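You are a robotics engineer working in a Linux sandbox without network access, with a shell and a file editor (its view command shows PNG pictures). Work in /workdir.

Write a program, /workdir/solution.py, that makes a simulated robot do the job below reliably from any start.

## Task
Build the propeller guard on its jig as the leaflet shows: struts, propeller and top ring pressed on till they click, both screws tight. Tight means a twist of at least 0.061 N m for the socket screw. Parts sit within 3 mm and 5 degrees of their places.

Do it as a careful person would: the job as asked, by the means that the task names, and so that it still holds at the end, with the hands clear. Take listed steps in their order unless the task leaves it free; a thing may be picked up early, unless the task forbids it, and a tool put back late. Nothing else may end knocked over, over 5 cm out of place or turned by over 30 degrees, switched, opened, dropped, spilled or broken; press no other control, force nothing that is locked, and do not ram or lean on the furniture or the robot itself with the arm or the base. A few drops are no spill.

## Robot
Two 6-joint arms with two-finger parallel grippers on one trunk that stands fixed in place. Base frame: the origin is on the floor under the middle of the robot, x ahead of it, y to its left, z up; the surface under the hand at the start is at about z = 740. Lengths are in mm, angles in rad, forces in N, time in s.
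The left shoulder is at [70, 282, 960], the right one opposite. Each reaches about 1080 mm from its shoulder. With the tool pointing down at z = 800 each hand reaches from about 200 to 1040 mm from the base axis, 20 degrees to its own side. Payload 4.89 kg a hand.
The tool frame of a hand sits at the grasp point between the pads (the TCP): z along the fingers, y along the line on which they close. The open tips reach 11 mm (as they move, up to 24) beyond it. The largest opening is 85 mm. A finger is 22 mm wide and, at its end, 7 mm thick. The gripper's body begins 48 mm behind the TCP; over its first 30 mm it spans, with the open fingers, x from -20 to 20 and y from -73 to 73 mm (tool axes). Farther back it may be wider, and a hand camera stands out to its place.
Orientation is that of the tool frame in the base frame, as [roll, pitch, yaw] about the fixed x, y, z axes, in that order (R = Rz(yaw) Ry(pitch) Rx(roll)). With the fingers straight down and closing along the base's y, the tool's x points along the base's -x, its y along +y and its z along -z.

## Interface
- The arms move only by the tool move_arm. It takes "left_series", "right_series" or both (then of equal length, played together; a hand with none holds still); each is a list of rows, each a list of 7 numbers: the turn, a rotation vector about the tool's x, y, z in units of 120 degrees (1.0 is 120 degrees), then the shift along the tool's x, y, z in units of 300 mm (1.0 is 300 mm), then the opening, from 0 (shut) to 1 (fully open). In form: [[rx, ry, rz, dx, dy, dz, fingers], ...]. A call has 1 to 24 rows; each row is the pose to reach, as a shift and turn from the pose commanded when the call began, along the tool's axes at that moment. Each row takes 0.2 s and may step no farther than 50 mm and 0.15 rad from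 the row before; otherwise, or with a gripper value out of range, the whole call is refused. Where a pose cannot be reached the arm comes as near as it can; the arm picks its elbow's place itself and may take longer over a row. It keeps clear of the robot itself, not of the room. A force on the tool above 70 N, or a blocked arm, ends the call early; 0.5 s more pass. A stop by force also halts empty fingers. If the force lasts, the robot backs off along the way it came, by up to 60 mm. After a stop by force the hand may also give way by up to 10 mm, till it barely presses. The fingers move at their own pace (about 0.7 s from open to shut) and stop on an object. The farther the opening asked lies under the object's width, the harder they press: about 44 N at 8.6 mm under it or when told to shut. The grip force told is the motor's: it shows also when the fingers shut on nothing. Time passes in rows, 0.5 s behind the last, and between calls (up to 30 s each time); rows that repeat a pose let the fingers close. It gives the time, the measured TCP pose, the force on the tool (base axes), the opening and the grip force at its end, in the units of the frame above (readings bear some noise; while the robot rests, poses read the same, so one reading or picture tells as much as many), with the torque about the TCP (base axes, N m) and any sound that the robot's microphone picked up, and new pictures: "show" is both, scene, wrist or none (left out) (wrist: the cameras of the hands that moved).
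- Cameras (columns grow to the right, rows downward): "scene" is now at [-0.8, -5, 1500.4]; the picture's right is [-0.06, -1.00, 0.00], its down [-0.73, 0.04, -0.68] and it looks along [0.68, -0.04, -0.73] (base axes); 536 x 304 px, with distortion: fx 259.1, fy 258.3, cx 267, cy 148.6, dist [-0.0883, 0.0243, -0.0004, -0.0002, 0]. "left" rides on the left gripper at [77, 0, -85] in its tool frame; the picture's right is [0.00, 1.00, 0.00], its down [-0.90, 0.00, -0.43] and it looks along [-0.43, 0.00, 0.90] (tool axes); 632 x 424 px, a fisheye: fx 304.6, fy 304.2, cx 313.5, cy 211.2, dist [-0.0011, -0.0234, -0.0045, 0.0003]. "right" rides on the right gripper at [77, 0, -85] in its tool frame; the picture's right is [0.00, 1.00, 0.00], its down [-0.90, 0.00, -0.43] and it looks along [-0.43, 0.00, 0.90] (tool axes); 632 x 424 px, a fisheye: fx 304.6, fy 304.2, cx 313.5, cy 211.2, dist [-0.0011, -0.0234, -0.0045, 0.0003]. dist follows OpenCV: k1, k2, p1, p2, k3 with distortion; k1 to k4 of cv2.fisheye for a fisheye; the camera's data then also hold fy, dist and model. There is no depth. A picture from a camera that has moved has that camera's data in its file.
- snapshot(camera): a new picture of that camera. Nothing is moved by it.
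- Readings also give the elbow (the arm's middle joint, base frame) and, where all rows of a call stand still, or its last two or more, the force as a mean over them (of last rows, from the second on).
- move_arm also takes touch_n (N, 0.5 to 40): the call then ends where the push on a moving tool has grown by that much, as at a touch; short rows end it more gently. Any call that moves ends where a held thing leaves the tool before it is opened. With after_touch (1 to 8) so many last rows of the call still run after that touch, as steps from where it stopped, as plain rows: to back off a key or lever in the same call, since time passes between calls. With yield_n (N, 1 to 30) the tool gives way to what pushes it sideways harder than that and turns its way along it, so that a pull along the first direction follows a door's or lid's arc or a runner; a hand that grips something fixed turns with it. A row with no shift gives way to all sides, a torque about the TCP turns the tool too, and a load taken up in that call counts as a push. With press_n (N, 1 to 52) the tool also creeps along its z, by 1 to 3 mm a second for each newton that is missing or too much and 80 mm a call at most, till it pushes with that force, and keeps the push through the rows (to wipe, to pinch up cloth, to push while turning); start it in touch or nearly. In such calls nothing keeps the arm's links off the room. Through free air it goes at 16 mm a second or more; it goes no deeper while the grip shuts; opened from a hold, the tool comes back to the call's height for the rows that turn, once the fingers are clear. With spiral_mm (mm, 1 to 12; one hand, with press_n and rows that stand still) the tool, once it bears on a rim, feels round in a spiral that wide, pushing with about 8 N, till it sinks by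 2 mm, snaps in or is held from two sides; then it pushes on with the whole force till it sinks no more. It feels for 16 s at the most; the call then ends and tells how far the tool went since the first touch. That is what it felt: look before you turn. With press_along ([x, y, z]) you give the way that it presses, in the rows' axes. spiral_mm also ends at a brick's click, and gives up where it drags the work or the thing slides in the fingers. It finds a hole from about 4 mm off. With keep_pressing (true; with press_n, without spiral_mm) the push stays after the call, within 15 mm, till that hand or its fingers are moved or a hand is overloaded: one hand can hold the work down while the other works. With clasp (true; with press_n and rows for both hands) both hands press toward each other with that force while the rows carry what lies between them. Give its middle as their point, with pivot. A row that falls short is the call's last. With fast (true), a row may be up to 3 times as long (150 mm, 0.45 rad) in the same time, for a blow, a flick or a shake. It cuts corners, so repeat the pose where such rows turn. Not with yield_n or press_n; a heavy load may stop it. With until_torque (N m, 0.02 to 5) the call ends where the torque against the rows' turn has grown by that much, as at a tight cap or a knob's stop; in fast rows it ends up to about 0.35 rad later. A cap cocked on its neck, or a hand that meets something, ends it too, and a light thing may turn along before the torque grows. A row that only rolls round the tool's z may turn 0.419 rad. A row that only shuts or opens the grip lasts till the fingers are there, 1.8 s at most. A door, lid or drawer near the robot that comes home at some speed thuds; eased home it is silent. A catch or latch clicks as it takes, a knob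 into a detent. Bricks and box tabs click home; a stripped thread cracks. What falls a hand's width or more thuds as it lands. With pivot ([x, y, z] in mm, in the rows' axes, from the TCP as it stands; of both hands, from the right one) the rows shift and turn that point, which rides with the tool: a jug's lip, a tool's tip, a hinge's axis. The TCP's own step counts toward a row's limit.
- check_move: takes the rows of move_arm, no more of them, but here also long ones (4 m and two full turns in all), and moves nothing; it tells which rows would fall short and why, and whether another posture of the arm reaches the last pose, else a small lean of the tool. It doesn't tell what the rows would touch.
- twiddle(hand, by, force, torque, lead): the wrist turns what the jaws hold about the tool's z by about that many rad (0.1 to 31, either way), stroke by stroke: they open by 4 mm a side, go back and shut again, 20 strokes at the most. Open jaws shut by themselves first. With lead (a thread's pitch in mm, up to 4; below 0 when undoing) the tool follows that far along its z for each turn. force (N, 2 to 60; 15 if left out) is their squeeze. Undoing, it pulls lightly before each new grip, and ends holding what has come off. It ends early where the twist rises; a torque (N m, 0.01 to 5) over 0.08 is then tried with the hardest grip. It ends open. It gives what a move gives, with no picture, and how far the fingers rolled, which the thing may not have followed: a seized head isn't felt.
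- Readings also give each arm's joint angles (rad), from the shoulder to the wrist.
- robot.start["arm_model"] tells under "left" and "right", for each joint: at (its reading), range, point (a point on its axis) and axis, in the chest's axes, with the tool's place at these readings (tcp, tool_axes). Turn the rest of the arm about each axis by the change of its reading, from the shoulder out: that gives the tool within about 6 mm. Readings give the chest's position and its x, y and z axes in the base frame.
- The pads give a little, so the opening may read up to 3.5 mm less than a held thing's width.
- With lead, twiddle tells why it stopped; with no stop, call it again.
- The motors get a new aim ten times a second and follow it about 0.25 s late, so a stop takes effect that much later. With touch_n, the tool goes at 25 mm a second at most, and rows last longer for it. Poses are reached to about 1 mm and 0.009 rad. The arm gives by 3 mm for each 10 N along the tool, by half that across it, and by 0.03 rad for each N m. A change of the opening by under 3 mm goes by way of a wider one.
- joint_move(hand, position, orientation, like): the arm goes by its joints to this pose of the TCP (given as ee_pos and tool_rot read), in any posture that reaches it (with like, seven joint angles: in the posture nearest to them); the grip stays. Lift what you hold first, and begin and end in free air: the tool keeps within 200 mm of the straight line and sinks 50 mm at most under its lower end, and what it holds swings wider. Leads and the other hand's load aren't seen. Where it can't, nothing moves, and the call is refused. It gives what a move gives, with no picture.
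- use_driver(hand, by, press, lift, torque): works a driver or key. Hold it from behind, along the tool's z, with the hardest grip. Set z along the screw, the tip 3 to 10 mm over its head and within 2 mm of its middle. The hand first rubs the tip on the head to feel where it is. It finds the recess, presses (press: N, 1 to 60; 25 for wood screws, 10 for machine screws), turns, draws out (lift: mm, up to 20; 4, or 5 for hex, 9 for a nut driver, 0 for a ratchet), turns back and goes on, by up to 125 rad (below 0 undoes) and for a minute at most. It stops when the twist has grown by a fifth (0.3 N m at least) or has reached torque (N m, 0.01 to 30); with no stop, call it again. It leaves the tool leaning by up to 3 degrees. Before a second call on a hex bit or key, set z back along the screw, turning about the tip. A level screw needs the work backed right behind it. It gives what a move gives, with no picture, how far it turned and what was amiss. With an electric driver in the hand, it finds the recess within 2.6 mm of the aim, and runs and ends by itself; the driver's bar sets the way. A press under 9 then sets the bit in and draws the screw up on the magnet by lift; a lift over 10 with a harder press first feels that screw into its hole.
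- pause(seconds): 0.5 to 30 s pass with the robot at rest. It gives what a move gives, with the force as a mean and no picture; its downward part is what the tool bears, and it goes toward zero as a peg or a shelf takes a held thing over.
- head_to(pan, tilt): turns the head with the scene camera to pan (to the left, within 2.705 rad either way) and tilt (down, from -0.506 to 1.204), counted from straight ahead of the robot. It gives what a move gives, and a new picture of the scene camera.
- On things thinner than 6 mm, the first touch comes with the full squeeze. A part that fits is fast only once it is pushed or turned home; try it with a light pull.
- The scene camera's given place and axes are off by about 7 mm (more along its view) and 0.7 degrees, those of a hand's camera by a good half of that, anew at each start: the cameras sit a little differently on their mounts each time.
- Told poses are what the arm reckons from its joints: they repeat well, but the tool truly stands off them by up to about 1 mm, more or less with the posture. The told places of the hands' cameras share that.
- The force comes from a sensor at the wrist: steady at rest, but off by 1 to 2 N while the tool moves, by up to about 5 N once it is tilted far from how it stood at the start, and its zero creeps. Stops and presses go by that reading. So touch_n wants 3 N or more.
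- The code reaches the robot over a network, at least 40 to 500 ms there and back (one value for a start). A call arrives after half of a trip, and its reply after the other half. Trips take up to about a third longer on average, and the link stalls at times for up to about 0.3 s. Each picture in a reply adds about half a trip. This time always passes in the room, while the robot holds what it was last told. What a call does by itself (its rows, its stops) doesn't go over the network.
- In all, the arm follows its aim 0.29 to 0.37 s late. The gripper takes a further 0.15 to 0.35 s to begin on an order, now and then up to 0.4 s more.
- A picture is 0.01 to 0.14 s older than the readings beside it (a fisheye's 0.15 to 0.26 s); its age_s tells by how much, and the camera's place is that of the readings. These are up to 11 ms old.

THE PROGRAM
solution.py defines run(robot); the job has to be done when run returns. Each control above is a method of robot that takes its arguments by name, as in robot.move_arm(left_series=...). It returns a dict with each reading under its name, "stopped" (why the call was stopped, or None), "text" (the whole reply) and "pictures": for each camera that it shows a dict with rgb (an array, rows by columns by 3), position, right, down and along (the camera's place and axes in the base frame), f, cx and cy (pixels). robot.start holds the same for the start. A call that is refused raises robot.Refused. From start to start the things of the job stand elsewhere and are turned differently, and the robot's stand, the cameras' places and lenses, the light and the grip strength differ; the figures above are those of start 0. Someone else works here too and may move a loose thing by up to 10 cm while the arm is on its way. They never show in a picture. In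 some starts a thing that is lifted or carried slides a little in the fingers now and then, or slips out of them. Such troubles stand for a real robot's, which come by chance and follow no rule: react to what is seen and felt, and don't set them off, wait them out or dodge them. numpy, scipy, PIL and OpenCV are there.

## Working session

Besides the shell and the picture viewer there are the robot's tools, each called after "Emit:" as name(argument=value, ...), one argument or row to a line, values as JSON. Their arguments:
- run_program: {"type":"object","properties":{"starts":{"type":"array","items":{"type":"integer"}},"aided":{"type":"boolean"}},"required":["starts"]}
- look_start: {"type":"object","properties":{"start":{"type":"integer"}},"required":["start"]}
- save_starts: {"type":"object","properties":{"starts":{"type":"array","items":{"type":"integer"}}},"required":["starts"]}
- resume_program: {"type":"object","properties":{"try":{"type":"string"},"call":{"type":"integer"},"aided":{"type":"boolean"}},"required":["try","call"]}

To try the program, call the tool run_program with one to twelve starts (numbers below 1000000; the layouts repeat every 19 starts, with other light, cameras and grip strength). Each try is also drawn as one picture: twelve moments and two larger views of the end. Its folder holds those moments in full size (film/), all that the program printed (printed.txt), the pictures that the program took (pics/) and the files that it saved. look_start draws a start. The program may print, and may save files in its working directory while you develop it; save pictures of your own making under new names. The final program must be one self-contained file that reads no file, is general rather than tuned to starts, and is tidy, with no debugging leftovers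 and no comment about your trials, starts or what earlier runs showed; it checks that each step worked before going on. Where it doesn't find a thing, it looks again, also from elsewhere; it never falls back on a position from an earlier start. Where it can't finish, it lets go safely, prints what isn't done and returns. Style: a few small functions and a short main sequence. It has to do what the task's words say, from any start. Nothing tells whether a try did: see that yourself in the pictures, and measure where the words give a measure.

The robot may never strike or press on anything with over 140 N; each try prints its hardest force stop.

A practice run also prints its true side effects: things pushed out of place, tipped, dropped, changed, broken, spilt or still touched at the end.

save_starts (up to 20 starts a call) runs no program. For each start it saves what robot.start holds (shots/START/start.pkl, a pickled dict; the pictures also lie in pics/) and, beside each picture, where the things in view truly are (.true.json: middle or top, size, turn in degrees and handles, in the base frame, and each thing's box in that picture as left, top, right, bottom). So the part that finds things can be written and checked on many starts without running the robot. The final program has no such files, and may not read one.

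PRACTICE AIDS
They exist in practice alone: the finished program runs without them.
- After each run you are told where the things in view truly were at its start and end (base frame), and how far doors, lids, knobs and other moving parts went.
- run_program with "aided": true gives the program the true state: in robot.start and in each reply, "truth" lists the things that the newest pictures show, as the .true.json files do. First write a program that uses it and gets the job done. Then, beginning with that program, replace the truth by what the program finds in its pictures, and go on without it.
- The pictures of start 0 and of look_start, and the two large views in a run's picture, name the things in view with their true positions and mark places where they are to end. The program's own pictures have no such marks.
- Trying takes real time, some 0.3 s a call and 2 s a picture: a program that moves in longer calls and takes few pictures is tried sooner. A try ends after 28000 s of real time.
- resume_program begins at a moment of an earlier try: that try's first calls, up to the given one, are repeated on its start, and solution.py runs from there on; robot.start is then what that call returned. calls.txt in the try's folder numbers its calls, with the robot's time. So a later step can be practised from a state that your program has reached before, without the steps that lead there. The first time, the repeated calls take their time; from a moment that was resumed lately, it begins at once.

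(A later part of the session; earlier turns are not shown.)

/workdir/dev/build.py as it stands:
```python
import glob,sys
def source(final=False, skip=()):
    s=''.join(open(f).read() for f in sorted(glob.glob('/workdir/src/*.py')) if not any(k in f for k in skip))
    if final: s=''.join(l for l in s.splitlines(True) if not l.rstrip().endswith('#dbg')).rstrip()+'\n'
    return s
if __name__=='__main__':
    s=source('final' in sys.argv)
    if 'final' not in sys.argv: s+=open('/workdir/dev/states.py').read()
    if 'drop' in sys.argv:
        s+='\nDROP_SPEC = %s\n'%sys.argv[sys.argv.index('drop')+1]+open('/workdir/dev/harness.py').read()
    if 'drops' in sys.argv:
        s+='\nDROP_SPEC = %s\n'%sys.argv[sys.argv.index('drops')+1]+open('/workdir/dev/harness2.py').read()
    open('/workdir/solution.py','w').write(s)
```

```bash
cd /workdir; cat src/h_work.py
```

```text
# ---------------------------------------------------------------- taking and placing

class Hold:
    """An item that a hand takes and carries. `inside` is its pose in the tool frame."""

    def __init__(self, bench, item, plan):
        self.bench, self.item, self.part, self.hand, self.grasp = bench, item, item.part, plan.hand, plan.grasp
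        item.pose = item.pose @ spin(plan.turn)
        self.inside = self.as_taken = inv(plan.pick) @ item.pose
        self.target, bench.last_grasp = plan.target, plan.grasp
        note("plan", item.part.name, plan.hand.name, plan.cost, plan.grasp.point, plan.grasp.lean, np.degrees(tilt_of(plan.pick @ DOWN)), "aside" if plan.target is None else np.degrees(tilt_of(plan.target @ plan.grasp.tool @ DOWN)))  #dbg

    def take(self):
        hand, item = self.hand, self.item
        tool = item.pose @ inv(self.inside)
        over = apply(item.pose, self.part.corners)[:, 2].max() - apply(tool, hand_points(self.grasp))[:, 2].min() + 12
        self.bench.use(hand)
        hand.opening = self.grasp.opening
        hand.travel(tool, TABLE + self.part.span(item.pose)[1] + 40)
        hand.descend(shift(z=over) @ tool)
        view = hand.look(shift(z=over) @ tool)
        pose, share = refine(self.part, item.pose, [view], (1, 1, 0.3, 0.004, 0.004, 0.02))
        log_fit("take", Item(self.part, pose), [view], share, (pose - item.pose)[:3, 3])  #dbg
        item.lost = True  # till it is safely in the hand
        if share < 0.3:
            raise Trouble(f"the {self.part.name} is not where it was")
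        item.pose = self.origin = pose
        hand.descend(pose @ inv(self.inside))
        hand.settle(hand.aim)
        hand.fingers(0)
        note("grip", self.part.name, hand.width, hand.force, (inv(hand.aim) @ hand.pose)[:3, 3])  #dbg
        if not hand.grips(self.grasp):
            raise Trouble(f"the fingers missed the {self.part.name}")
        self.bench.loose.remove(item)
        hand.hold, hand.sounds, item.lost = self, "", False
        hand.go(shift(z=20) @ hand.aim, step=8)
        way = self.bench.way_out(item)
        if way.any():
            hand.descend(shift(*way) @ hand.aim)
        return self

    def carry(self, target):
        """Brings the part over the target, clear of all that stands there."""
        tool, corners = target @ inv(self.inside), self.part.corners
        hang = max(pose[2, 3] - apply(pose @ self.inside, corners)[:, 2].min() for pose in (tool, self.hand.aim))
        below = self.bench.skyline(None)[cv2.dilate(self.bench.relief([Item(self.part, target)]), disc(6)) > 0].max()
        self.hover = max(TABLE + below + 12 - apply(target, corners)[:, 2].min(), 15)
        self.hand.travel(shift(z=self.hover) @ tool, CLEAR + hang)
        self.hand.go(shift(z=self.hover) @ tool, step=5, touch_n=4)

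    def measure(self, *views):
        """Finds how the part sits between the fingers; it may have slid down or swung round."""
        part, tool = self.part, views[0].tool
        if not self.hand.grips(self.grasp):
            raise Trouble(f"the {part.name} has slipped out")
        if part is SCREW:  # it mirrors its surroundings and shows no outline between the fingers
            return
        start, pivot = tool @ self.as_taken, tool @ shift(*apply(self.as_taken, self.grasp.point))
        longest = min(fingertip(self.grasp.width) - apply(self.as_taken, part.corners)[:, 2].min(), 34)
        firm = (0.2, 0.4, 0.6, 0.002, 0.002, part.loose_turn)
        fits = [refine(part, shift(z=-slide) @ start, views, firm, pivot=pivot) for slide in np.arange(0, longest, 2.5)]
        pose, share = max(fits, key=lambda fit: fit[1] + 0.1 * (fit is fits[0]))
        swung, better = refine(part, pose, views, (1, 0.5, 3, 0.02, 0.1, 0.1), WIDE, pivot)
        if better > share + 0.3 and part not in (STRUT, KEY):
            pose, share = swung, better
        change = inv(pivot) @ pose @ inv(start) @ pivot  #dbg
        log_fit("held", Item(part, pose), views, share, fits[0][1], better, change[:3, 3], turn_of(change) * 1000)  #dbg
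        if share > 0.3:
            self.inside = inv(tool) @ pose

    def gauge(self):
        """Measures how the key leans between the fingers, by its tip against the plain table where it was taken."""
        hand, place = self.hand, (*self.origin[:2, 3], HIGH)
        hand.travel(hand.upright(place, 0.8), HIGH)
        first, second = (hand.look(hand.upright(place, twist)) for twist in (0.8, -0.8))
        second.pose = first.pose
        self.measure(first, second)
        pose, pivot = first.tool @ self.inside, first.tool @ shift(*apply(self.inside, self.grasp.point))
        pose, _ = refine(KEY_SHAFT, pose, [first, second], (0.01, 0.01, 0.01, 0.01, 0.03, 0.001), WIDE[1:], pivot,
                         KEY.at(pose)[1:])
        self.inside = self.as_taken = inv(first.tool) @ pose
        note("gauge", self.inside[:3, 3], apply(self.inside, KEY.middle), _)  #dbg

    def aim(self, target):
        """Looks at the part and at what it goes onto. Gives the tool pose that puts the part on the target."""
        view = self.hand.look(shift(z=self.hover) @ target @ inv(self.inside))
        self.measure(view)
        return self.bench.correction(view, self.part.at(view.tool @ self.inside)) @ target @ inv(self.inside)

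    def slid(self):
        return (self.inside @ self.grasp.tool)[2, 3]

    def gap(self, target):
        return (self.hand.pose @ self.inside - target)[2, 3]

    def clicked(self):
        return "snap" in self.hand.sounds

    def home(self):
        return self.clicked() if self.part.clicks else self.gap(self.target) <= self.part.drop

    def feel(self):
        """Feels round for the way down, as long as the part gets deeper by that."""
        part, gap = self.part, np.inf
        if not part.clicks:
            self.measure(self.hand.look())
        while not self.home() and part not in (KEY, TOP_RING) and self.gap(self.target) < gap - 5:
            gap = self.gap(self.target)
            self.hand.press(16 if part.clicks else 5, spiral_mm=2.5)
            note("pressed", self.gap(self.target), self.hand.force, self.hand.sounds, self.hand.reply["stopped"])  #dbg

    def seat(self):
        """Lowers the part into its place, and presses it on if it has to click."""
        hand = self.hand
        self.carry(self.target)
        for miss in MISSES if self.part is TOP_RING else MISSES[:6]:
            tool = shift(*miss) @ self.aim(self.target)
            if not self.clicked():
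                hand.settle(shift(z=hand.aim[2, 3] - tool[2, 3]) @ tool)
                hand.go(shift(z=-3 - self.slid()) @ tool, step=3, hold=2, touch_n=4)
                note("touch", self.part.name, bool(hand.reply["stopped"]), self.gap(self.target), hand.force, hand.sounds)  #dbg
            if not self.home():
                self.feel()
            if self.home():
                return self.release()
            hand.go(shift(z=self.hover) @ tool, step=5)
        raise Trouble(f"the {self.part.name} does not go in")

    def put_down(self, target):
        self.carry(target)
        self.hand.go(shift(z=-25) @ target @ inv(self.inside), step=2, touch_n=3)
        self.release()
        self.bench.loose.append(self.item)

    def release(self):
        hand = self.hand
        self.item.pose, hand.hold = hand.pose @ self.inside, None
        hand.unload()
        hand.fingers(self.grasp.opening)
        hand.go(hand.aim @ shift(z=-20) if self.part is PROPELLER else shift(z=20) @ hand.aim, step=8)
        hand.travel(hand.aim)


def recover(bench):
    """After a mishap: puts down what a hand still holds, notes where a lost part fell, and lifts the hands."""
    if bench.last_grasp:
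        bench.last_grasp.cost += 1 if bench.last_grasp.exact else 3
    for hand in bench.hands:
        hold = hand.hold
        try:
            if hold and hand.grips(hold.grasp):
                usual = Item(hold.part, hold.origin).rests(hold.part.rests)
                hold.put_down(hold.origin if usual else Planner(bench, hold.item).resting_place(hold, hold.target))
        except Trouble as trouble:
            print("While putting down:", trouble)
        if hand.hold:
            bench.loose.append(Item(hold.part, hand.pose @ hold.inside, lost=True))
        if not hand.parked:
            hand.hold = None
            hand.fingers(min(hand.width + 12, 85))
            hand.travel(hand.aim)


def sightings(bench, part, target):
    """The loose parts of this kind, one by one and freshly looked at; when none is left, it searches the table."""
    for aside in (0, 30, None):
        items = [item for item in bench.loose if item.part is part]
        for item in sorted(items, key=lambda item: (item.tries, not item.lost, item.rests(part.rests), item.middle()[1])):
            item.tries += 1
            planner = Planner(bench, item)
            plan = not item.lost and (planner.direct(target) or planner.aside())
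            if bench.inspect(plan.hand if plan else bench.handiest(item), item):
                yield item
        if aside is not None:
            bench.search_table(part, aside)


def rake(bench, item):
    """Rolls a lying item out of a tight spot, if the fingertips can get at it, and looks where it has got to."""
    plan = tilt_of(item.pose) > 1 and Planner(bench, item).rake()
    note("rake", item.part.name, plan and (plan.cost, plan.pick[:3, 3], (plan.target - plan.pick)[:3, 3]))  #dbg
    if not plan:
        return False
    hand, way = plan.hand, (plan.target - plan.pick)[:3, 3]
    bench.use(hand)
    hand.opening = 0.0
    hand.travel(plan.pick)
    hand.descend(shift(z=8) @ plan.pick)
    hand.settle(hand.aim)
    hand.go(shift(z=-4) @ plan.pick, step=2, touch_n=3)
    hand.press(4, way)
    note("raked", (hand.pose - plan.target)[:3, 3], hand.force - hand.tare)  #dbg
    hand.travel(hand.aim)
    item.pose, item.lost = shift(*way / 2) @ item.pose, True
    return bench.inspect(hand, item)


def move_aside(bench, item, target=None):
    """Lays the item on a free spot, or rolls it toward one, and looks at it there. False if there is no room for that."""
    plan = Planner(bench, item).aside()
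    if not plan:
        return rake(bench, item)
    hold = Hold(bench, item, plan)
    place = Planner(bench, item).resting_place(hold, target)
    hold.take().put_down(place)
    return bench.inspect(plan.hand, item)


def open_guard(bench, part):
    """Takes off the parts that merely lie in their places, to get at a part that may have fallen beneath them."""
    bench.loose = [item for item in bench.loose if item.part is not part or not bench.in_guard(item)]
    while bench.last_is_loose():
        item = bench.built.pop()
        target, item.pose = item.pose, shift(z=4 * (item.part is SCREW)) @ item.pose
        bench.loose.append(item)
        move_aside(bench, item, target)
    bench.loose.append(Item(part, bench.jig, lost=True))


def fetch(bench, part, target):
    """Takes a part in such a way that it can go to the target; if need be, by way of a free place."""
    for item in sightings(bench, part, target):
        for _ in range(TRIES):
            plan = Planner(bench, item).direct(target)
            if plan:
                return Hold(bench, item, plan).take()
            if not move_aside(bench, item, target):
                break
    if bench.last_is_loose():
        open_guard(bench, part)
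        raise Trouble(f"a {part.name} may have fallen into the guard")
    raise Hopeless(f"no {part.name} can be found and taken")


def clear_guard(bench):
    """After a fall: finds the part, gets it out of the guard, and sees whether the parts there still sit."""
    for item in [item for item in bench.loose if item.lost]:
        found = bench.inspect(bench.handiest(item), item) and len(bench.built) > 6
        for _ in range(TRIES):
            found = found and bench.in_guard(item) and move_aside(bench, item)
    while bench.last_is_loose() and not bench.sits(bench.handiest(bench.built[-1]), bench.built[-1]):
        bench.loose.append(bench.built.pop())
        bench.loose[-1].lost = True


def persist(bench, step, *arguments):
    """Does a step, and does it anew after a mishap."""
    for _ in range(TRIES):
        try:
            if any(item.lost for item in bench.loose):
                clear_guard(bench)
            return step(bench, *arguments)
        except (Trouble, bench.robot.Refused) as trouble:
            print("Trying again:", trouble)
            note("TROUBLE", trouble)  #dbg
            recover(bench)
    raise Hopeless("too many mishaps")


def fit(bench, count):
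    """Fits the parts in their order till so many are in, and checks each by its click or by sight."""
    while len(bench.built) <= count:
        part, place = STEPS[len(bench.built) - 1]
        hold = fetch(bench, part, bench.jig @ place)
        try:
            hold.seat()
        except Trouble:
            if not hold.clicked():
                raise
            hold.release()
        if not hold.clicked():
            bench.check(hold)
        bench.built.append(Item(part, hold.target))
        if sum(item.part is part for item in bench.built) == KIT[part]:
            bench.loose = [item for item in bench.loose if item.part is not part]


def make_room(bench):
    """Moves the parts aside that could hardly be taken any more once those before them are built in."""
    for item in [item for item in bench.loose if item.part is not KEY and norm(item.middle() - bench.jig[:3, 3]) < 260]:
        earlier = list(takewhile(lambda step: step[0] is not item.part, STEPS))
        now = Planner(bench, item).aside()
        later = Planner(bench, item, [Item(part, bench.jig @ place) for part, place in earlier]).aside()
        if now and (not later or later.cost > now.cost + 3) and bench.inspect(now.hand, item):
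            move_aside(bench, item, bench.jig @ STEPS[len(earlier)][1])


# ---------------------------------------------------------------- the key and the top ring

def hold_key(bench):
    hold = next((hand.hold for hand in bench.hands if hand.hold), None)
    if hold is None:
        hold = fetch(bench, KEY, bench.holder)
        hold.gauge()
    return hold


def return_key(bench):
    hold = hold_key(bench)
    hold.seat()
    bench.check(hold)
    bench.loose.append(Item(KEY, hold.target))


def draw_out(hand, idle):
    """Takes the twist off the key and lifts it out of the screw's head, with a wiggle so that it does not stick."""
    start = hand.aim @ spin(-0.1)
    for miss in MISSES[1:6] / 2:
        wiggle = [shift(*miss[:2], 1.5 * k) @ start @ spin(0.05 * (-1) ** k) for k in range(8)]
        hand.play([start] + wiggle + [shift(z=12) @ start] * 3)
        note("   out", hand.force - hand.tare, hand.torque - idle)  #dbg
        if hand.load() > -1.8:
            return
        hand.go(start, step=3)
        start = start @ spin(np.clip(idle - hand.torque, -0.08, 0.08))
    hand.hold = None
    raise Hopeless("the key sticks in the screw")


def turn_key(hold, key, start, end, **options):
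    """Turns the key about its shaft under a light push. The angles count from the pose `key`."""
    key = shift(z=(hold.hand.aim @ hold.inside - key)[2, 3]) @ key
    angles = np.r_[np.linspace(start, end, int((end - start) / 0.14) + 2)[1:], end, end]
    return hold.hand.play([key @ spin(-angle) @ inv(hold.inside) for angle in angles], press_n=4, **options)


def stroke(hold, head):
    """Sets the key on the head and turns it by five sixths. Gives whether it sank in and the lasting twist it met."""
    hand = hold.hand
    key = head @ spin(hand.posture(head @ inv(hold.inside))[2] + STROKE / 2)
    if norm((hand.aim @ hold.inside - head)[:2, 3]) > 10:
        hold.carry(key)
    hold.hover = 10
    key = hold.aim(key) @ hold.inside
    hand.settle(shift(z=hold.hover) @ key @ inv(hold.inside))
    idle, angle, twist = hand.torque, 0.0, 0.0
    on_head = hand.go(shift(z=-9) @ key @ inv(hold.inside), step=2, hold=2, touch_n=3)
    touch = -hold.gap(head)
    while on_head and twist < TIGHT and angle < STROKE and turn_key(hold, key, angle, STROKE, until_torque=0.1):
        angle = hand.posture(hand.aim)[2] + STROKE / 2 + 0.12
        turn_key(hold, key, angle - 0.12, angle)
        twist = hand.torque - idle
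        note("   confirm", angle, twist, hold.gap(head))  #dbg
    hand.aim[2, 3] = hand.pose[2, 3] - GIVE * hand.load()
    depth = -hold.gap(head)
    note("  stroke touch", touch, "end", depth, "twist", hand.torque - idle, "F", hand.force - hand.tare, "q6", hand.posture(hand.pose)[2], "slid", hold.slid(), hand.sounds)  #dbg
    draw_out(hand, idle)
    return touch < 6.5 and depth > min(touch + 1.5, 5), twist


def tighten(bench, place):
    """Turns one screw till it is tight. Where the key does not sink into the head, it tries beside that spot."""
    head, offsets, misses = bench.jig @ place @ shift(z=21), np.r_[MISSES[1:6], MISSES[1:]], 0
    for _ in range(26):
        hold = hold_key(bench)
        if hold.grasp.lean or hold.slid() > 9:
            return_key(bench)
            continue
        sank, twist = stroke(hold, shift(*offsets[misses % len(offsets)]) @ head)
        if twist > TIGHT:
            return
        misses += not sank
        if not sank and misses % 5 == 0:
            hold.gauge()
    raise Trouble("a screw does not get tight")


def press_top_ring(bench):
    """Presses the caps down with shut fingers, crosswise, till the ring clicks."""
    hand = min(bench.hands, key=lambda hand: hand.parked)
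    for force, hole in product((20, 28, 36), HOLES[[0, 3, 1, 4, 2, 5]]):
        if "snap" in hand.sounds:
            return
        hand.opening = 0.0
        tool = hand.poking(apply(bench.built[-1].pose, (*hole, 13)))
        hand.travel(tool)
        hand.settle(shift(z=12) @ tool)
        hand.go(shift(z=-4) @ tool, step=3, touch_n=4)
        first = (hand.pose - tool)[2, 3]  #dbg
        hand.press(force)
        note("cap", hole, first, (hand.pose - tool)[2, 3], hand.force, hand.sounds)  #dbg
        hand.travel(hand.aim)
    raise Trouble("the top ring does not click")
```

```bash
cd /workdir/dev; cp -r ../src src_ctx9_a; python build.py drops '{"p":{"strut":0.15,"mid":0.25,"tube":0.3,"clamp":0.3,"screw":0.35,"key":0.4,"prop":0.5,"top":0.35},"phase":(-0.5,0.6),"cap":850}'; wc -l ../solution.py; cat ../src/z_main.py
```

```text
1725 ../solution.py


# ---------------------------------------------------------------- the job

STRUT_PLACES = [shift(x, y, 3.5) for x, y in sorted(HOLES.tolist(), key=lambda hole: hole[1])]
SCREW_PLACES = [shift(29, 0, 56.5), shift(-29, 0, 56.5)]
STEPS = ([(STRUT, place) for place in STRUT_PLACES]
         + [(MIDDLE_RING, shift(z=42.5)), (TUBE, frame((0, -66, 56.5), (np.pi / 2, 0, 0))), (CLAMP, shift(z=57.5))]
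         + [(SCREW, place) for place in SCREW_PLACES]
         + [(PROPELLER, frame((0, 0, 91.5), (0, 0, np.pi / 2))), (TOP_RING, shift(z=104.5))])
FITTINGS = [(f"fit the {part.name}", fit, count) for count, (part, _) in enumerate(STEPS, 1)]
TASKS = [("find the parts", Bench.get_bearings), ("make room", make_room), *FITTINGS[:-2],
         *[("tighten the screw", tighten, place) for place in SCREW_PLACES], ("put the key back", return_key),
         *FITTINGS[-2:], ("press the top ring on", press_top_ring)]


def run(robot):
    bench, tasks = Bench(robot), list(TASKS)
    try:
        while tasks:
            persist(bench, *tasks[0][1:])
            tasks.pop(0)
    except Hopeless as reason:
        print(f"Giving up, as {reason}. Not done:", ", ".join(task[0] for task in tasks))
        recover(bench)
    bench.use(None)
```

Emit:
run_program(
  starts=[95,98,107,100,102,111],
  aided=true,
)

```text
start 95: the program ran to its end; ended at 2492 s after 850 calls; force stops 0; side effects: guard prop is still touched; picture: runs/043_start95/film.png
truly, at the start (base frame, mm): spoked middle ring middle [789.0, 328.0, 751.0], turned -94.0 degrees; carbon arm tube middle [587.0, 20.0, 760.0], turned -90.0 degrees; motor clamp middle [585.0, -216.0, 761.0], turned -101.0 degrees; guard strut middle [593.0, 408.0, 802.0], turned -90.0 degrees; guard strut middle [593.0, 362.0, 802.0], turned -90.0 degrees; guard strut middle [593.0, 317.0, 802.0], turned -90.0 degrees; guard strut middle [593.0, 272.0, 802.0], turned -90.0 degrees; guard strut middle [593.0, 227.0, 802.0], turned -90.0 degrees; guard strut middle [593.0, 182.0, 802.0], turned -90.0 degrees; socket screw middle [825.0, -149.0, 750.0], turned -173.0 degrees; socket screw middle [777.0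, 171.0, 750.0], turned 120.0 degrees; white propeller middle [850.0, -388.0, 755.0], turned 113.0 degrees; top guard ring middle [790.0, -344.0, 747.0], turned -81.0 degrees; red hex key middle [885.0, -172.0, 797.0], turned -90.0 degrees; lower guard ring middle [763.0, 0.0, 754.0], turned -90.0 degrees
truly, at the end (base frame, mm): spoked middle ring middle [764.0, 0.0, 802.0], turned -90.0 degrees; carbon arm tube middle [764.0, -66.0, 805.0], turned -90.0 degrees; motor clamp middle [764.0, 0.0, 827.0], turned -90.0 degrees; guard strut middle [713.0, 87.0, 807.0], turned -122.0 degrees; guard strut middle [814.0, 87.0, 807.0], turned -117.0 degrees; guard strut middle [662.0, 0.0, 807.0], turned -122.0 degrees; guard strut middle [864.0, 0.0, 807.0], turned -121.0 degrees; guard strut middle [713.0, -88.0, 807.0], turned -123.0 degrees; guard strut middle [814.0, -88.0, 807.0], turned -109.0 degrees; socket screw middle [735.0, 0.0, 815.0], turned -42.0 degrees; socket screw middle [793.0, 0.0, 815.0], turned 29.0 degrees; white propeller middle [763.0, 1.0, 862.0], turned -90.0 degrees; top guard ring middle [790.0, -344.0, 747.0], turned -81.0 degrees; lower guard ring middle [763.0, 0.0, 754.0], turned -90.0 degrees; red hex key middle [886.0, -172.0, 796.0], turned -90.0 degrees; leaflet middle [1066.0, 115.0, 873.0], turned -100.0 degrees
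{10: [-0.4], 'gauge': [0.25], 12: [0.4]}
Trying again: dropped on purpose
Trying again: the screw is not where it was
Trying again: dropped on purpose
Trying again: dropped on purpose
Trying again: the propeller does not go in
Trying again: the propeller does not go in
Trying again: the propeller does not go in
Trying again: the propeller does not go in
Trying again: the propeller does not go in
Trying again: the propeller does not go in
FAILED 16 SystemError('call cap')

start 98: the program ran to its end; ended at 2649 s after 850 calls; force stops 0; side effects: guard low was pushed out of place; picture: runs/043_start98/film.png
truly, at the start (base frame, mm): spoked middle ring middle [735.0, 184.0, 751.0], turned -89.0 degrees; carbon arm tube middle [623.0, -67.0, 750.0], turned -91.0 degrees; motor clamp middle [628.0, -268.0, 761.0], turned 164.0 degrees; guard strut middle [593.0, 308.0, 802.0], turned -90.0 degrees; guard strut middle [593.0, 262.0, 802.0], turned -90.0 degrees; guard strut middle [593.0, 217.0, 802.0], turned -90.0 degrees; guard strut middle [593.0, 172.0, 802.0], turned -90.0 degrees; guard strut middle [593.0, 127.0, 802.0], turned -90.0 degrees; guard strut middle [593.0, 82.0, 802.0], turned -90.0 degrees; socket screw middle [899.0, 189.0, 750.0], turned -175.0 degrees; socket screw middle [677.0, 54.0, 750.0], turned -118.0 degrees; white propeller middle [763.0, -463.0, 748.0], turned 117.0 degrees; top guard ring middle [787.0, -476.0, 747.0], turned -69.0 degrees; lower guard ring middle [763.0, -100.0, 754.0], turned -90.0 degrees; red hex key middle [885.0, -272.0, 797.0], turned -90.0 degrees
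truly, at the end (base frame, mm): spoked middle ring middle [684.0, -302.0, 803.0], turned -99.0 degrees; carbon arm tube middle [673.0, -367.0, 807.0], turned -99.0 degrees; motor clamp middle [682.0, -301.0, 829.0], turned 81.0 degrees; guard strut middle [648.0, -207.0, 803.0], turned -119.0 degrees; guard strut middle [747.0, -223.0, 812.0], turned -128.0 degrees; guard strut middle [584.0, -285.0, 799.0], turned -130.0 degrees; guard strut middle [783.0, -317.0, 817.0], turned -128.0 degrees; guard strut middle [620.0, -380.0, 805.0], turned -134.0 degrees; guard strut middle [719.0, -396.0, 814.0], turned -124.0 degrees; socket screw middle [711.0, -306.0, 819.0], turned 150.0 degrees; socket screw middle [827.0, -130.0, 751.0], turned -77.0 degrees; white propeller middle [763.0, -463.0, 748.0], turned 117.0 degrees; top guard ring middle [787.0, -476.0, 747.0], turned -69.0 degrees; red hex key middle [755.0, 15.0, 756.0], turned -24.0 degrees; leaflet middle [1070.0, -17.0, 873.0], turned -88.0 degrees; lower guard ring middle [688.0, -303.0, 756.0], turned -99.0 degrees
{7: [0.34], 9: [0.16], 10: [0.44], 'gauge': [-0.28], 13: [0.37]}
Trying again: dropped on purpose
Trying again: dropped on purpose
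Trying again: dropped on purpose
Trying again: the motor clamp is not where it was
FAILED 12 Hopeless('no middle ring can be found and taken')
Trying again: dropped on purpose
Trying again: the hex key has slipped out
FAILED 15 SystemError('call cap')

start 107: the program ran to its end; ended at 1702 s after 600 calls; force stops 0; side effects: none; picture: runs/043_start107/film.png
truly, at the start (base frame, mm): spoked middle ring middle [829.0, 393.0, 751.0], turned -102.0 degrees; carbon arm tube middle [587.0, 70.0, 760.0], turned -90.0 degrees; motor clamp middle [583.0, -97.0, 761.0], turned 90.0 degrees; guard strut middle [593.0, 458.0, 802.0], turned -90.0 degrees; guard strut middle [593.0, 412.0, 802.0], turned -90.0 degrees; guard strut middle [593.0, 367.0, 802.0], turned -90.0 degrees; guard strut middle [593.0, 322.0, 802.0], turned -90.0 degrees; guard strut middle [593.0, 277.0, 802.0], turned -90.0 degrees; guard strut middle [593.0, 232.0, 802.0], turned -90.0 degrees; socket screw middle [780.0, 239.0, 750.0], turned -137.0 degrees; socket screw middle [545.0, 215.0, 750.0], turned 104.0 degrees; white propeller middle [813.0, -317.0, 751.0], turned -26.0 degrees; top guard ring middle [725.0, -274.0, 747.0], turned -73.0 degrees; lower guard ring middle [763.0, 50.0, 754.0], turned -90.0 degrees; red hex key middle [885.0, -122.0, 797.0], turned -90.0 degrees
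truly, at the end (base frame, mm): spoked middle ring middle [763.0, 50.0, 802.0], turned -90.0 degrees; carbon arm tube middle [763.0, -16.0, 805.0], turned -90.0 degrees; motor clamp middle [763.0, 50.0, 827.0], turned 90.0 degrees; guard strut middle [712.0, 137.0, 807.0], turned -115.0 degrees; guard strut middle [813.0, 138.0, 807.0], turned -125.0 degrees; guard strut middle [662.0, 50.0, 807.0], turned -125.0 degrees; guard strut middle [864.0, 50.0, 807.0], turned -114.0 degrees; guard strut middle [713.0, -38.0, 807.0], turned -115.0 degrees; guard strut middle [814.0, -37.0, 807.0], turned -109.0 degrees; socket screw middle [734.0, 50.0, 815.0], turned -51.0 degrees; socket screw middle [792.0, 50.0, 815.0], turned 89.0 degrees; white propeller middle [763.0, 50.0, 848.0], turned -90.0 degrees; top guard ring middle [763.0, 50.0, 859.0], turned -30.0 degrees
{8: [-0.37], 11: [0.13], 'gauge': [0.43], 13: [0.48]}
Trying again: dropped on purpose
Trying again: dropped on purpose
Trying again: dropped on purpose
Trying again: dropped on purpose

start 100: the program ran to its end; ended at 2450 s after 658 calls; force stops 4, the hardest at 78 N; side effects: guard low was pushed out of place; picture: runs/043_start100/film.png
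truly, at the start (base frame, mm): spoked middle ring middle [733.0, 140.0, 751.0], turned -90.0 degrees; carbon arm tube middle [567.0, -112.0, 750.0], turned -90.0 degrees; motor clamp middle [581.0, -247.0, 761.0], turned -66.0 degrees; guard strut middle [593.0, 308.0, 802.0], turned -90.0 degrees; guard strut middle [593.0, 262.0, 802.0], turned -90.0 degrees; guard strut middle [593.0, 217.0, 802.0], turned -90.0 degrees; guard strut middle [593.0, 172.0, 802.0], turned -90.0 degrees; guard strut middle [593.0, 127.0, 802.0], turned -90.0 degrees; guard strut middle [593.0, 82.0, 802.0], turned -90.0 degrees; socket screw middle [546.0, 23.0, 750.0], turned -18.0 degrees; white propeller middle [675.0, -380.0, 754.0], turned 81.0 degrees; top guard ring middle [743.0, -440.0, 747.0], turned -90.0 degrees; lower guard ring middle [763.0, -100.0, 754.0], turned -90.0 degrees; red hex key middle [885.0, -272.0, 797.0], turned -90.0 degrees
truly, at the end (base frame, mm): spoked middle ring middle [733.0, 140.0, 751.0], turned -90.0 degrees; carbon arm tube middle [567.0, -112.0, 750.0], turned -90.0 degrees; motor clamp middle [581.0, -247.0, 761.0], turned -66.0 degrees; guard strut middle [699.0, -323.0, 748.0], turned 24.0 degrees; guard strut middle [670.0, 262.0, 746.0], turned -37.0 degrees; guard strut middle [894.0, -228.0, 746.0], turned -68.0 degrees; guard strut middle [756.0, -466.0, 746.0], turned 2.0 degrees; guard strut middle [672.0, 360.0, 746.0], turned 85.0 degrees; guard strut middle [856.0, -206.0, 805.0], turned -53.0 degrees; socket screw middle [877.0, 157.0, 750.0], turned -149.0 degrees; socket screw middle [546.0, 23.0, 750.0], turned -18.0 degrees; white propeller middle [676.0, -381.0, 754.0], turned 82.0 degrees; top guard ring middle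 [743.0, -440.0, 747.0], turned -90.0 degrees
{8: [0.02], 12: [0.16], 13: [-0.24]}
Trying again: the arm falls short
Trying again: stopped in row 3 (right hand): the force on the tool passed its limit at 78 N (the readings are from after the stop); the commanded pose is now the measured one
Trying again: stopped in row 3 (right hand): the force on the tool passed its limit at 77 N (the readings are from after the stop); the commanded pose is now the measured one
Trying again: the arm falls short
While putting down: the arm falls short
Trying again: stopped in row 3 (right hand): the force on the tool passed its limit at 77 N (the readings are from after the stop); the commanded pose is now the measured one
Trying again: the arm falls short
While putting down: the arm falls short
Trying again: stopped in row 5 (right hand): the force on the tool passed its limit at 77 N (the readings are from after the stop); the commanded pose is now the measured one
Trying again: the strut does not go in
Trying again: the strut does not go in
Trying again: the strut does not go in
Trying again: the strut does not go in
Trying again: the strut does not go in
FAILED 2 Hopeless('too many mishaps')

start 102: the program ran to its end; ended at 2629 s after 850 calls; force stops 0; side effects: none; picture: runs/043_start102/film.png
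truly, at the start (base frame, mm): spoked middle ring middle [643.0, 155.0, 751.0], turned -97.0 degrees; carbon arm tube middle [451.0, 74.0, 750.0], turned 87.0 degrees; motor clamp middle [503.0, -319.0, 761.0], turned -17.0 degrees; guard strut middle [493.0, 308.0, 802.0], turned -90.0 degrees; guard strut middle [493.0, 262.0, 802.0], turned -90.0 degrees; guard strut middle [493.0, 217.0, 802.0], turned -90.0 degrees; guard strut middle [493.0, 172.0, 802.0], turned -90.0 degrees; guard strut middle [493.0, 127.0, 802.0], turned -90.0 degrees; guard strut middle [493.0, 82.0, 802.0], turned -90.0 degrees; socket screw middle [835.0, 4.0, 750.0], turned 102.0 degrees; socket screw middle [731.0, -277.0, 750.0], turned 18.0 degrees; white propeller middle [606.0, -383.0, 751.0], turned 109.0 degrees; top guard ring middle [676.0, -438.0, 747.0], turned -85.0 degrees; red hex key middle [785.0, -272.0, 797.0], turned -90.0 degrees; lower guard ring middle [663.0, -100.0, 754.0], turned -90.0 degrees; leaflet middle [977.0, -57.0, 873.0], turned -85.0 degrees
truly, at the end (base frame, mm): spoked middle ring middle [663.0, -100.0, 802.0], turned -90.0 degrees; carbon arm tube middle [663.0, -166.0, 805.0], turned -90.0 degrees; motor clamp middle [663.0, -99.0, 827.0], turned 90.0 degrees; guard strut middle [613.0, -13.0, 807.0], turned -109.0 degrees; guard strut middle [714.0, -13.0, 807.0], turned -120.0 degrees; guard strut middle [562.0, -100.0, 807.0], turned -143.0 degrees; guard strut middle [764.0, -100.0, 807.0], turned -117.0 degrees; guard strut middle [613.0, -188.0, 807.0], turned -122.0 degrees; guard strut middle [714.0, -188.0, 807.0], turned -123.0 degrees; socket screw middle [777.0, 0.0, 746.0], turned -117.0 degrees; socket screw middle [692.0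, -100.0, 815.0], turned 46.0 degrees; white propeller middle [606.0, -383.0, 751.0], turned 109.0 degrees; top guard ring middle [676.0, -438.0, 747.0], turned -85.0 degrees; lower guard ring middle [663.0, -100.0, 754.0], turned -90.0 degrees; red hex key middle [785.0, -272.0, 797.0], turned -90.0 degrees; leaflet middle [977.0, -57.0, 873.0], turned -85.0 degrees
{11: [0.2], 'gauge': [0.1], 12: [-0.4]}
Trying again: dropped on purpose
Trying again: the screw is not where it was
Trying again: a screw may have fallen into the guard
FAILED 12 SystemError('call cap')

start 111: the program ran to its end; ended at 2510 s after 850 calls; force stops 0; side effects: none; picture: runs/043_start111/film.png
truly, at the start (base frame, mm): spoked middle ring middle [775.0, 234.0, 751.0], turned 121.0 degrees; carbon arm tube middle [533.0, -142.0, 750.0], turned -88.0 degrees; motor clamp middle [572.0, -587.0, 761.0], turned -16.0 degrees; guard strut middle [593.0, 258.0, 802.0], turned -90.0 degrees; guard strut middle [593.0, 212.0, 802.0], turned -90.0 degrees; guard strut middle [593.0, 167.0, 802.0], turned -90.0 degrees; guard strut middle [593.0, 122.0, 802.0], turned -90.0 degrees; guard strut middle [593.0, 77.0, 802.0], turned -90.0 degrees; guard strut middle [593.0, 32.0, 802.0], turned -90.0 degrees; socket screw middle [826.0, 32.0, 750.0], turned 27.0 degrees; socket screw middle [719.0, 43.0, 750.0], turned 61.0 degrees; white propeller middle [740.0, -328.0, 754.0], turned -164.0 degrees; top guard ring middle [746.0, -396.0, 747.0], turned -87.0 degrees; lower guard ring middle [763.0, -150.0, 754.0], turned -90.0 degrees; red hex key middle [885.0, -322.0, 797.0], turned -90.0 degrees
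truly, at the end (base frame, mm): spoked middle ring middle [762.0, -150.0, 802.0], turned -90.0 degrees; carbon arm tube middle [762.0, -219.0, 805.0], turned -90.0 degrees; motor clamp middle [762.0, -150.0, 827.0], turned 90.0 degrees; guard strut middle [712.0, -63.0, 807.0], turned -108.0 degrees; guard strut middle [813.0, -63.0, 807.0], turned -120.0 degrees; guard strut middle [662.0, -150.0, 807.0], turned -116.0 degrees; guard strut middle [864.0, -150.0, 807.0], turned -121.0 degrees; guard strut middle [712.0, -238.0, 807.0], turned -123.0 degrees; guard strut middle [813.0, -238.0, 807.0], turned -117.0 degrees; socket screw middle [791.0, -150.0, 815.0], turned 88.0 degrees; socket screw middle [733.0, -150.0, 815.0], turned 44.0 degrees; white propeller middle [669.0, -598.0, 748.0], turned 179.0 degrees; top guard ring middle [746.0, -396.0, 747.0], turned -87.0 degrees; red hex key middle [886.0, -322.0, 796.0], turned -90.0 degrees; work gloves middle [1084.0, -612.0, 753.0], turned -82.0 degrees
{'gauge': [-0.07], 12: [0.47], 13: [-0.02]}
Trying again: dropped on purpose
Trying again: something is in the way
Trying again: something is in the way
Trying again: something is in the way
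Trying again: something is in the way
Trying again: something is in the way
Trying again: something is in the way
Trying again: something is in the way
Trying again: dropped on purpose
Trying again: stopped in row 5 (right hand): the held thing left the tool; the commanded pose is now the measured one
Trying again: the fingers missed the propeller
Trying again: the fingers missed the propeller
Trying again: the fingers missed the propeller
Trying again: the fingers missed the propeller
Trying again: the fingers missed the propeller
Trying again: the fingers missed the propeller
Trying again: the fingers missed the propeller
Trying again: the fingers missed the propeller
Trying again: the fingers missed the propeller
Trying again: the propeller does not go in
FAILED 16 SystemError('call cap')
```

```bash
cd /workdir/runs; head -c 5000 043_start100/notes.txt; echo; head -90 043_start100/calls.txt | cut -c1-200 | tail -60
```

```text
[0] SPEC {8: [0.02], 12: [0.16], 13: [-0.24]}
[5] calibrate left [763.12 -99.56 748.5 ] 1.72 [0.99 0.99 0.98 0.98 0.98]
[18] calibrate right [ 763.04 -100.15  748.5 ] -1.06 [0.97 0.98 0.98 0.98 0.95]
[26] cradle -10.09
[26] cradle -4.42
[26] cradle -4.7
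[26] cradle 2.65
[26] STATE 1 42
[28]    spot strut [593.37  82.8  802.24] 0.13 0.48 2
[28] plan strut right 0.04 (0, 0, 70) 0 0.13 0.0
[29] take strut [593.7  82.8 802.3] 0.72 [ 0.37 -0.05  0.02]
[29] grip strut 8.8 [ 0.   0.1 -0.2] [-0.2   0.04 -0.17]
[29] OFF [ 814.7 -187.4  875.6] [ 813.45 -187.67  852.2 ] time: 186.6
left_ee_pos: [468.5, 569.7, 1050.3]
left_tool_rot: [-3.138, -0.002, -2.478]
left_wrist_force: [0.4, -0.1, 0.0]
left_mean force: [0.49, -0.12, -0.02]
left_wrist_torque: [0.0, 0.03, 0.01]
left_gripper_width: 85.1
left_grasp_force: 0.1
left_joint angles: [-0.663, -0.157, 0.0, 1.953, 1.794, 
[29] OFF [ 813.1 -187.2  888.8] [ 814.7  -187.4   911.76] time: 191.5
left_ee_pos: [469.8, 569.5, 1049.7]
left_tool_rot: [-3.14, -0.002, -2.478]
left_wrist_force: [0.7, -0.4, 0.0]
left_wrist_torque: [0.05, 0.08, 0.01]
left_gripper_width: 85.1
left_grasp_force: 0.0
left_joint angles: [-0.663, -0.157, 0.0, 1.953, 1.794, 1.569, 0.0]
left_elbow: [12.1, 373.0, 
[29] TROUBLE the arm falls short
[31]    spot strut [593.47 127.61 802.19] 0.36 0.43 2
[31] plan strut right 1.04 (0, 0, 70) 0 0.36 0.0
[32] take strut [593.4 128.1 802.2] 0.77 [-0.03  0.37  0.05]
[32] grip strut 8.8 [0.3 0.3 0.2] [ 0.14 -0.25 -0.25]
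[32] stopped: stopped in row 3 (right hand): the force on the tool passed its limit at 78 N (the readings are from after the stop); the commanded pose is now the me
[32] TROUBLE stopped in row 3 (right hand): the force on the tool passed its limit at 78 N (the readings are from after the stop); the commanded pose is now the measured one
[34]    spot strut [593.21 172.68 802.23] 0.26 0.37 2
[34] plan strut right 2.03 (0, 0, 70) 0 0.26 0.0
[35] take strut [593.3 172.9 802.3] 0.86 [0.06 0.1  0.02]
[35] grip strut 8.8 [ 0.6  0.2 -0.2] [-0.07 -0.17 -0.1 ]
[35] stopped: stopped in row 3 (right hand): the force on the tool passed its limit at 77 N (the readings are from after the stop); the commanded pose is now the me
[35] TROUBLE stopped in row 3 (right hand): the force on the tool passed its limit at 77 N (the readings are from after the stop); the commanded pose is now the measured one
[37]    spot strut [594.12 217.3  801.93] 0.49 0.22 2
[37] plan strut right 2.69 (0, 0, 70) -15 15.4 15.0
[38] take strut [593.3 218.4 802. ] 0.59 [-0.85  1.08  0.07]
[38] grip strut 8.8 [ 0.3 -0.2  0.5] [0.46 0.29 0.27]
[38] OFF [ 814.4 -189.3  925.3] [ 812.15 -189.91  905.  ] time: 341.8
left_ee_pos: [469.0, 569.5, 1050.2]
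left_tool_rot: [-3.138, -0.002, -2.478]
left_wrist_force: [0.1, 0.0, -0.4]
left_wrist_torque: [-0.01, 0.0, 0.02]
left_gripper_width: 85.1
left_grasp_force: 0.0
left_joint angles: [-0.663, -0.157, 0.0, 1.953, 1.792, 1.567, 0.0]
left_elbow: [11.9, 373.0,
[38] TROUBLE the arm falls short
[38] OFF [ 813.5 -189.5  944.3] [ 814.4  -189.3   964.68] time: 342.9
left_ee_pos: [469.8, 569.3, 1049.9]
left_tool_rot: [-3.14, -0.002, -2.478]
left_wrist_force: [0.3, -0.1, -0.2]
left_wrist_torque: [0.0, 0.03, 0.02]
left_gripper_width: 85.1
left_grasp_force: 0.0
left_joint angles: [-0.663, -0.157, 0.0, 1.953, 1.792, 1.569, 0.0]
left_elbow: [11.9, 373.0, 
[42]    spot strut [ 892.14 -231.6   746.08] 91.54 0.66 4
[44]    spot strut [ 892.67 -231.66  746.13] 91.54 0.39 2
[44] rake strut None
[46]    spot strut [593.52 262.37 802.39] 0.19 0.45 2
[46] plan strut right 2.86 (0, 0, 70) 15 14.95 15.0
[47] take strut [593.7 261.7 802.4] 0.74 [ 0.1  -0.68  0.02]
[47] grip strut 8.8 [ 0.1 -0.5  0.4] [ 0.16  0.11 -0.12]
[47] stopped: stopped in row 3 (right hand): the force on the tool passed its limit at 77 N (the readings are from after the stop); the commanded pose is now the me
[47] TROUBLE stopped in row 3 (right hand): the force on the tool passed its limit at 77 N (the readings are from after the stop); the commanded pose is now the measured one
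[49]    spot strut [593.55 307.51 802.34] 0.26 0.58 2
[49] plan strut right 3.62 (0, 0, 70) -15 15.02 15.0
[50] take strut [593.3 308.2 802.3] 0.82 [-0.2   0.76 -0.06]
[50] grip strut 8.8 [-0.1  0.3  0.3] [-0.3  -0.05  0.33]
[50] OFF [ 811.6 -188.9  925.6] [ 811.2  -188.96  905.  ] time: 488.3
left_ee_pos: [469.2, 569.3, 1050.5]
left_tool_rot: [-3.138, -0.002, -2.478]
left_wrist_force: [0.5, -0.5, -0.3]
left_wrist_torque: [0.06, 0.03, 0.01]
left_gripper_width: 85.1
left_grasp_force: 0.1
left_joint angles: [-0.663, -0.157, 0.0, 1.953, 1.792, 1.567, 0.0]
left_elbow: [11.9, 372.9
[50] TROUBLE the arm falls short
[50] OFF [ 811.2 -188.7  943.9] [ 811.6  -188.9   964.67] time: 489.4
left_ee_pos: [469.6, 569.2, 1050.1]
left_tool_rot: [-3.14, -0.002, -2.478]
left_wrist_force: [0.2, -0.9, -0.2]
left_wrist_torque: [0.13, 0.0, -0.01]
left_gripper_width: 85.1
left_grasp_force: 0.1
left_joint angles: [-0.663, -0.157, 0.0, 1.953, 1.792, 1.569, 0.0]
left_
31 86.7 s move_arm
32 90.8 s move_arm
33 95.6 s move_arm
34 96.6 s move_arm
35 98.7 s move_arm
36 101.8 s move_arm
37 104.7 s move_arm
38 107.5 s move_arm
39 110.4 s move_arm
40 113.3 s move_arm
41 116.1 s move_arm
42 119.0 s move_arm
43 152.2 s move_arm
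44 153.1 s move_arm
45 155.3 s move_arm
46 159.9 s move_arm
47 163.6 s move_arm
48 164.9 s move_arm
49 167.0 s move_arm
50 170.7 s move_arm
51 172.8 s move_arm
52 175.0 s move_arm
53 176.3 s move_arm
54 177.7 s move_arm
55 178.8 s move_arm
56 181.2 s move_arm
57 182.3 s move_arm
58 184.5 s move_arm
59 186.6 s move_arm
60 187.6 s move_arm
61 190.2 s move_arm
62 191.5 s move_arm
63 193.7 s move_arm
64 194.6 s move_arm
65 195.6 s move_arm
66 198.3 s move_arm
67 199.3 s move_arm
68 201.4 s move_arm
69 206.1 s move_arm
70 209.6 s move_arm
71 211.0 s move_arm
72 213.1 s move_arm
73 216.8 s move_arm
74 218.9 s move_arm
75 221.3 s move_arm
76 222.6 s move_arm
77 224.0 s move_arm
78 225.1 s move_arm
79 227.7 s move_arm
80 228.8 s move_arm
81 229.8 s move_arm
82 231.3 s move_arm
83 232.3 s move_arm
84 235.0 s move_arm
85 236.1 s move_arm
86 239.4 s move_arm
87 243.0 s move_arm
88 245.1 s move_arm
89 246.5 s move_arm
90 247.8 s move_arm
```

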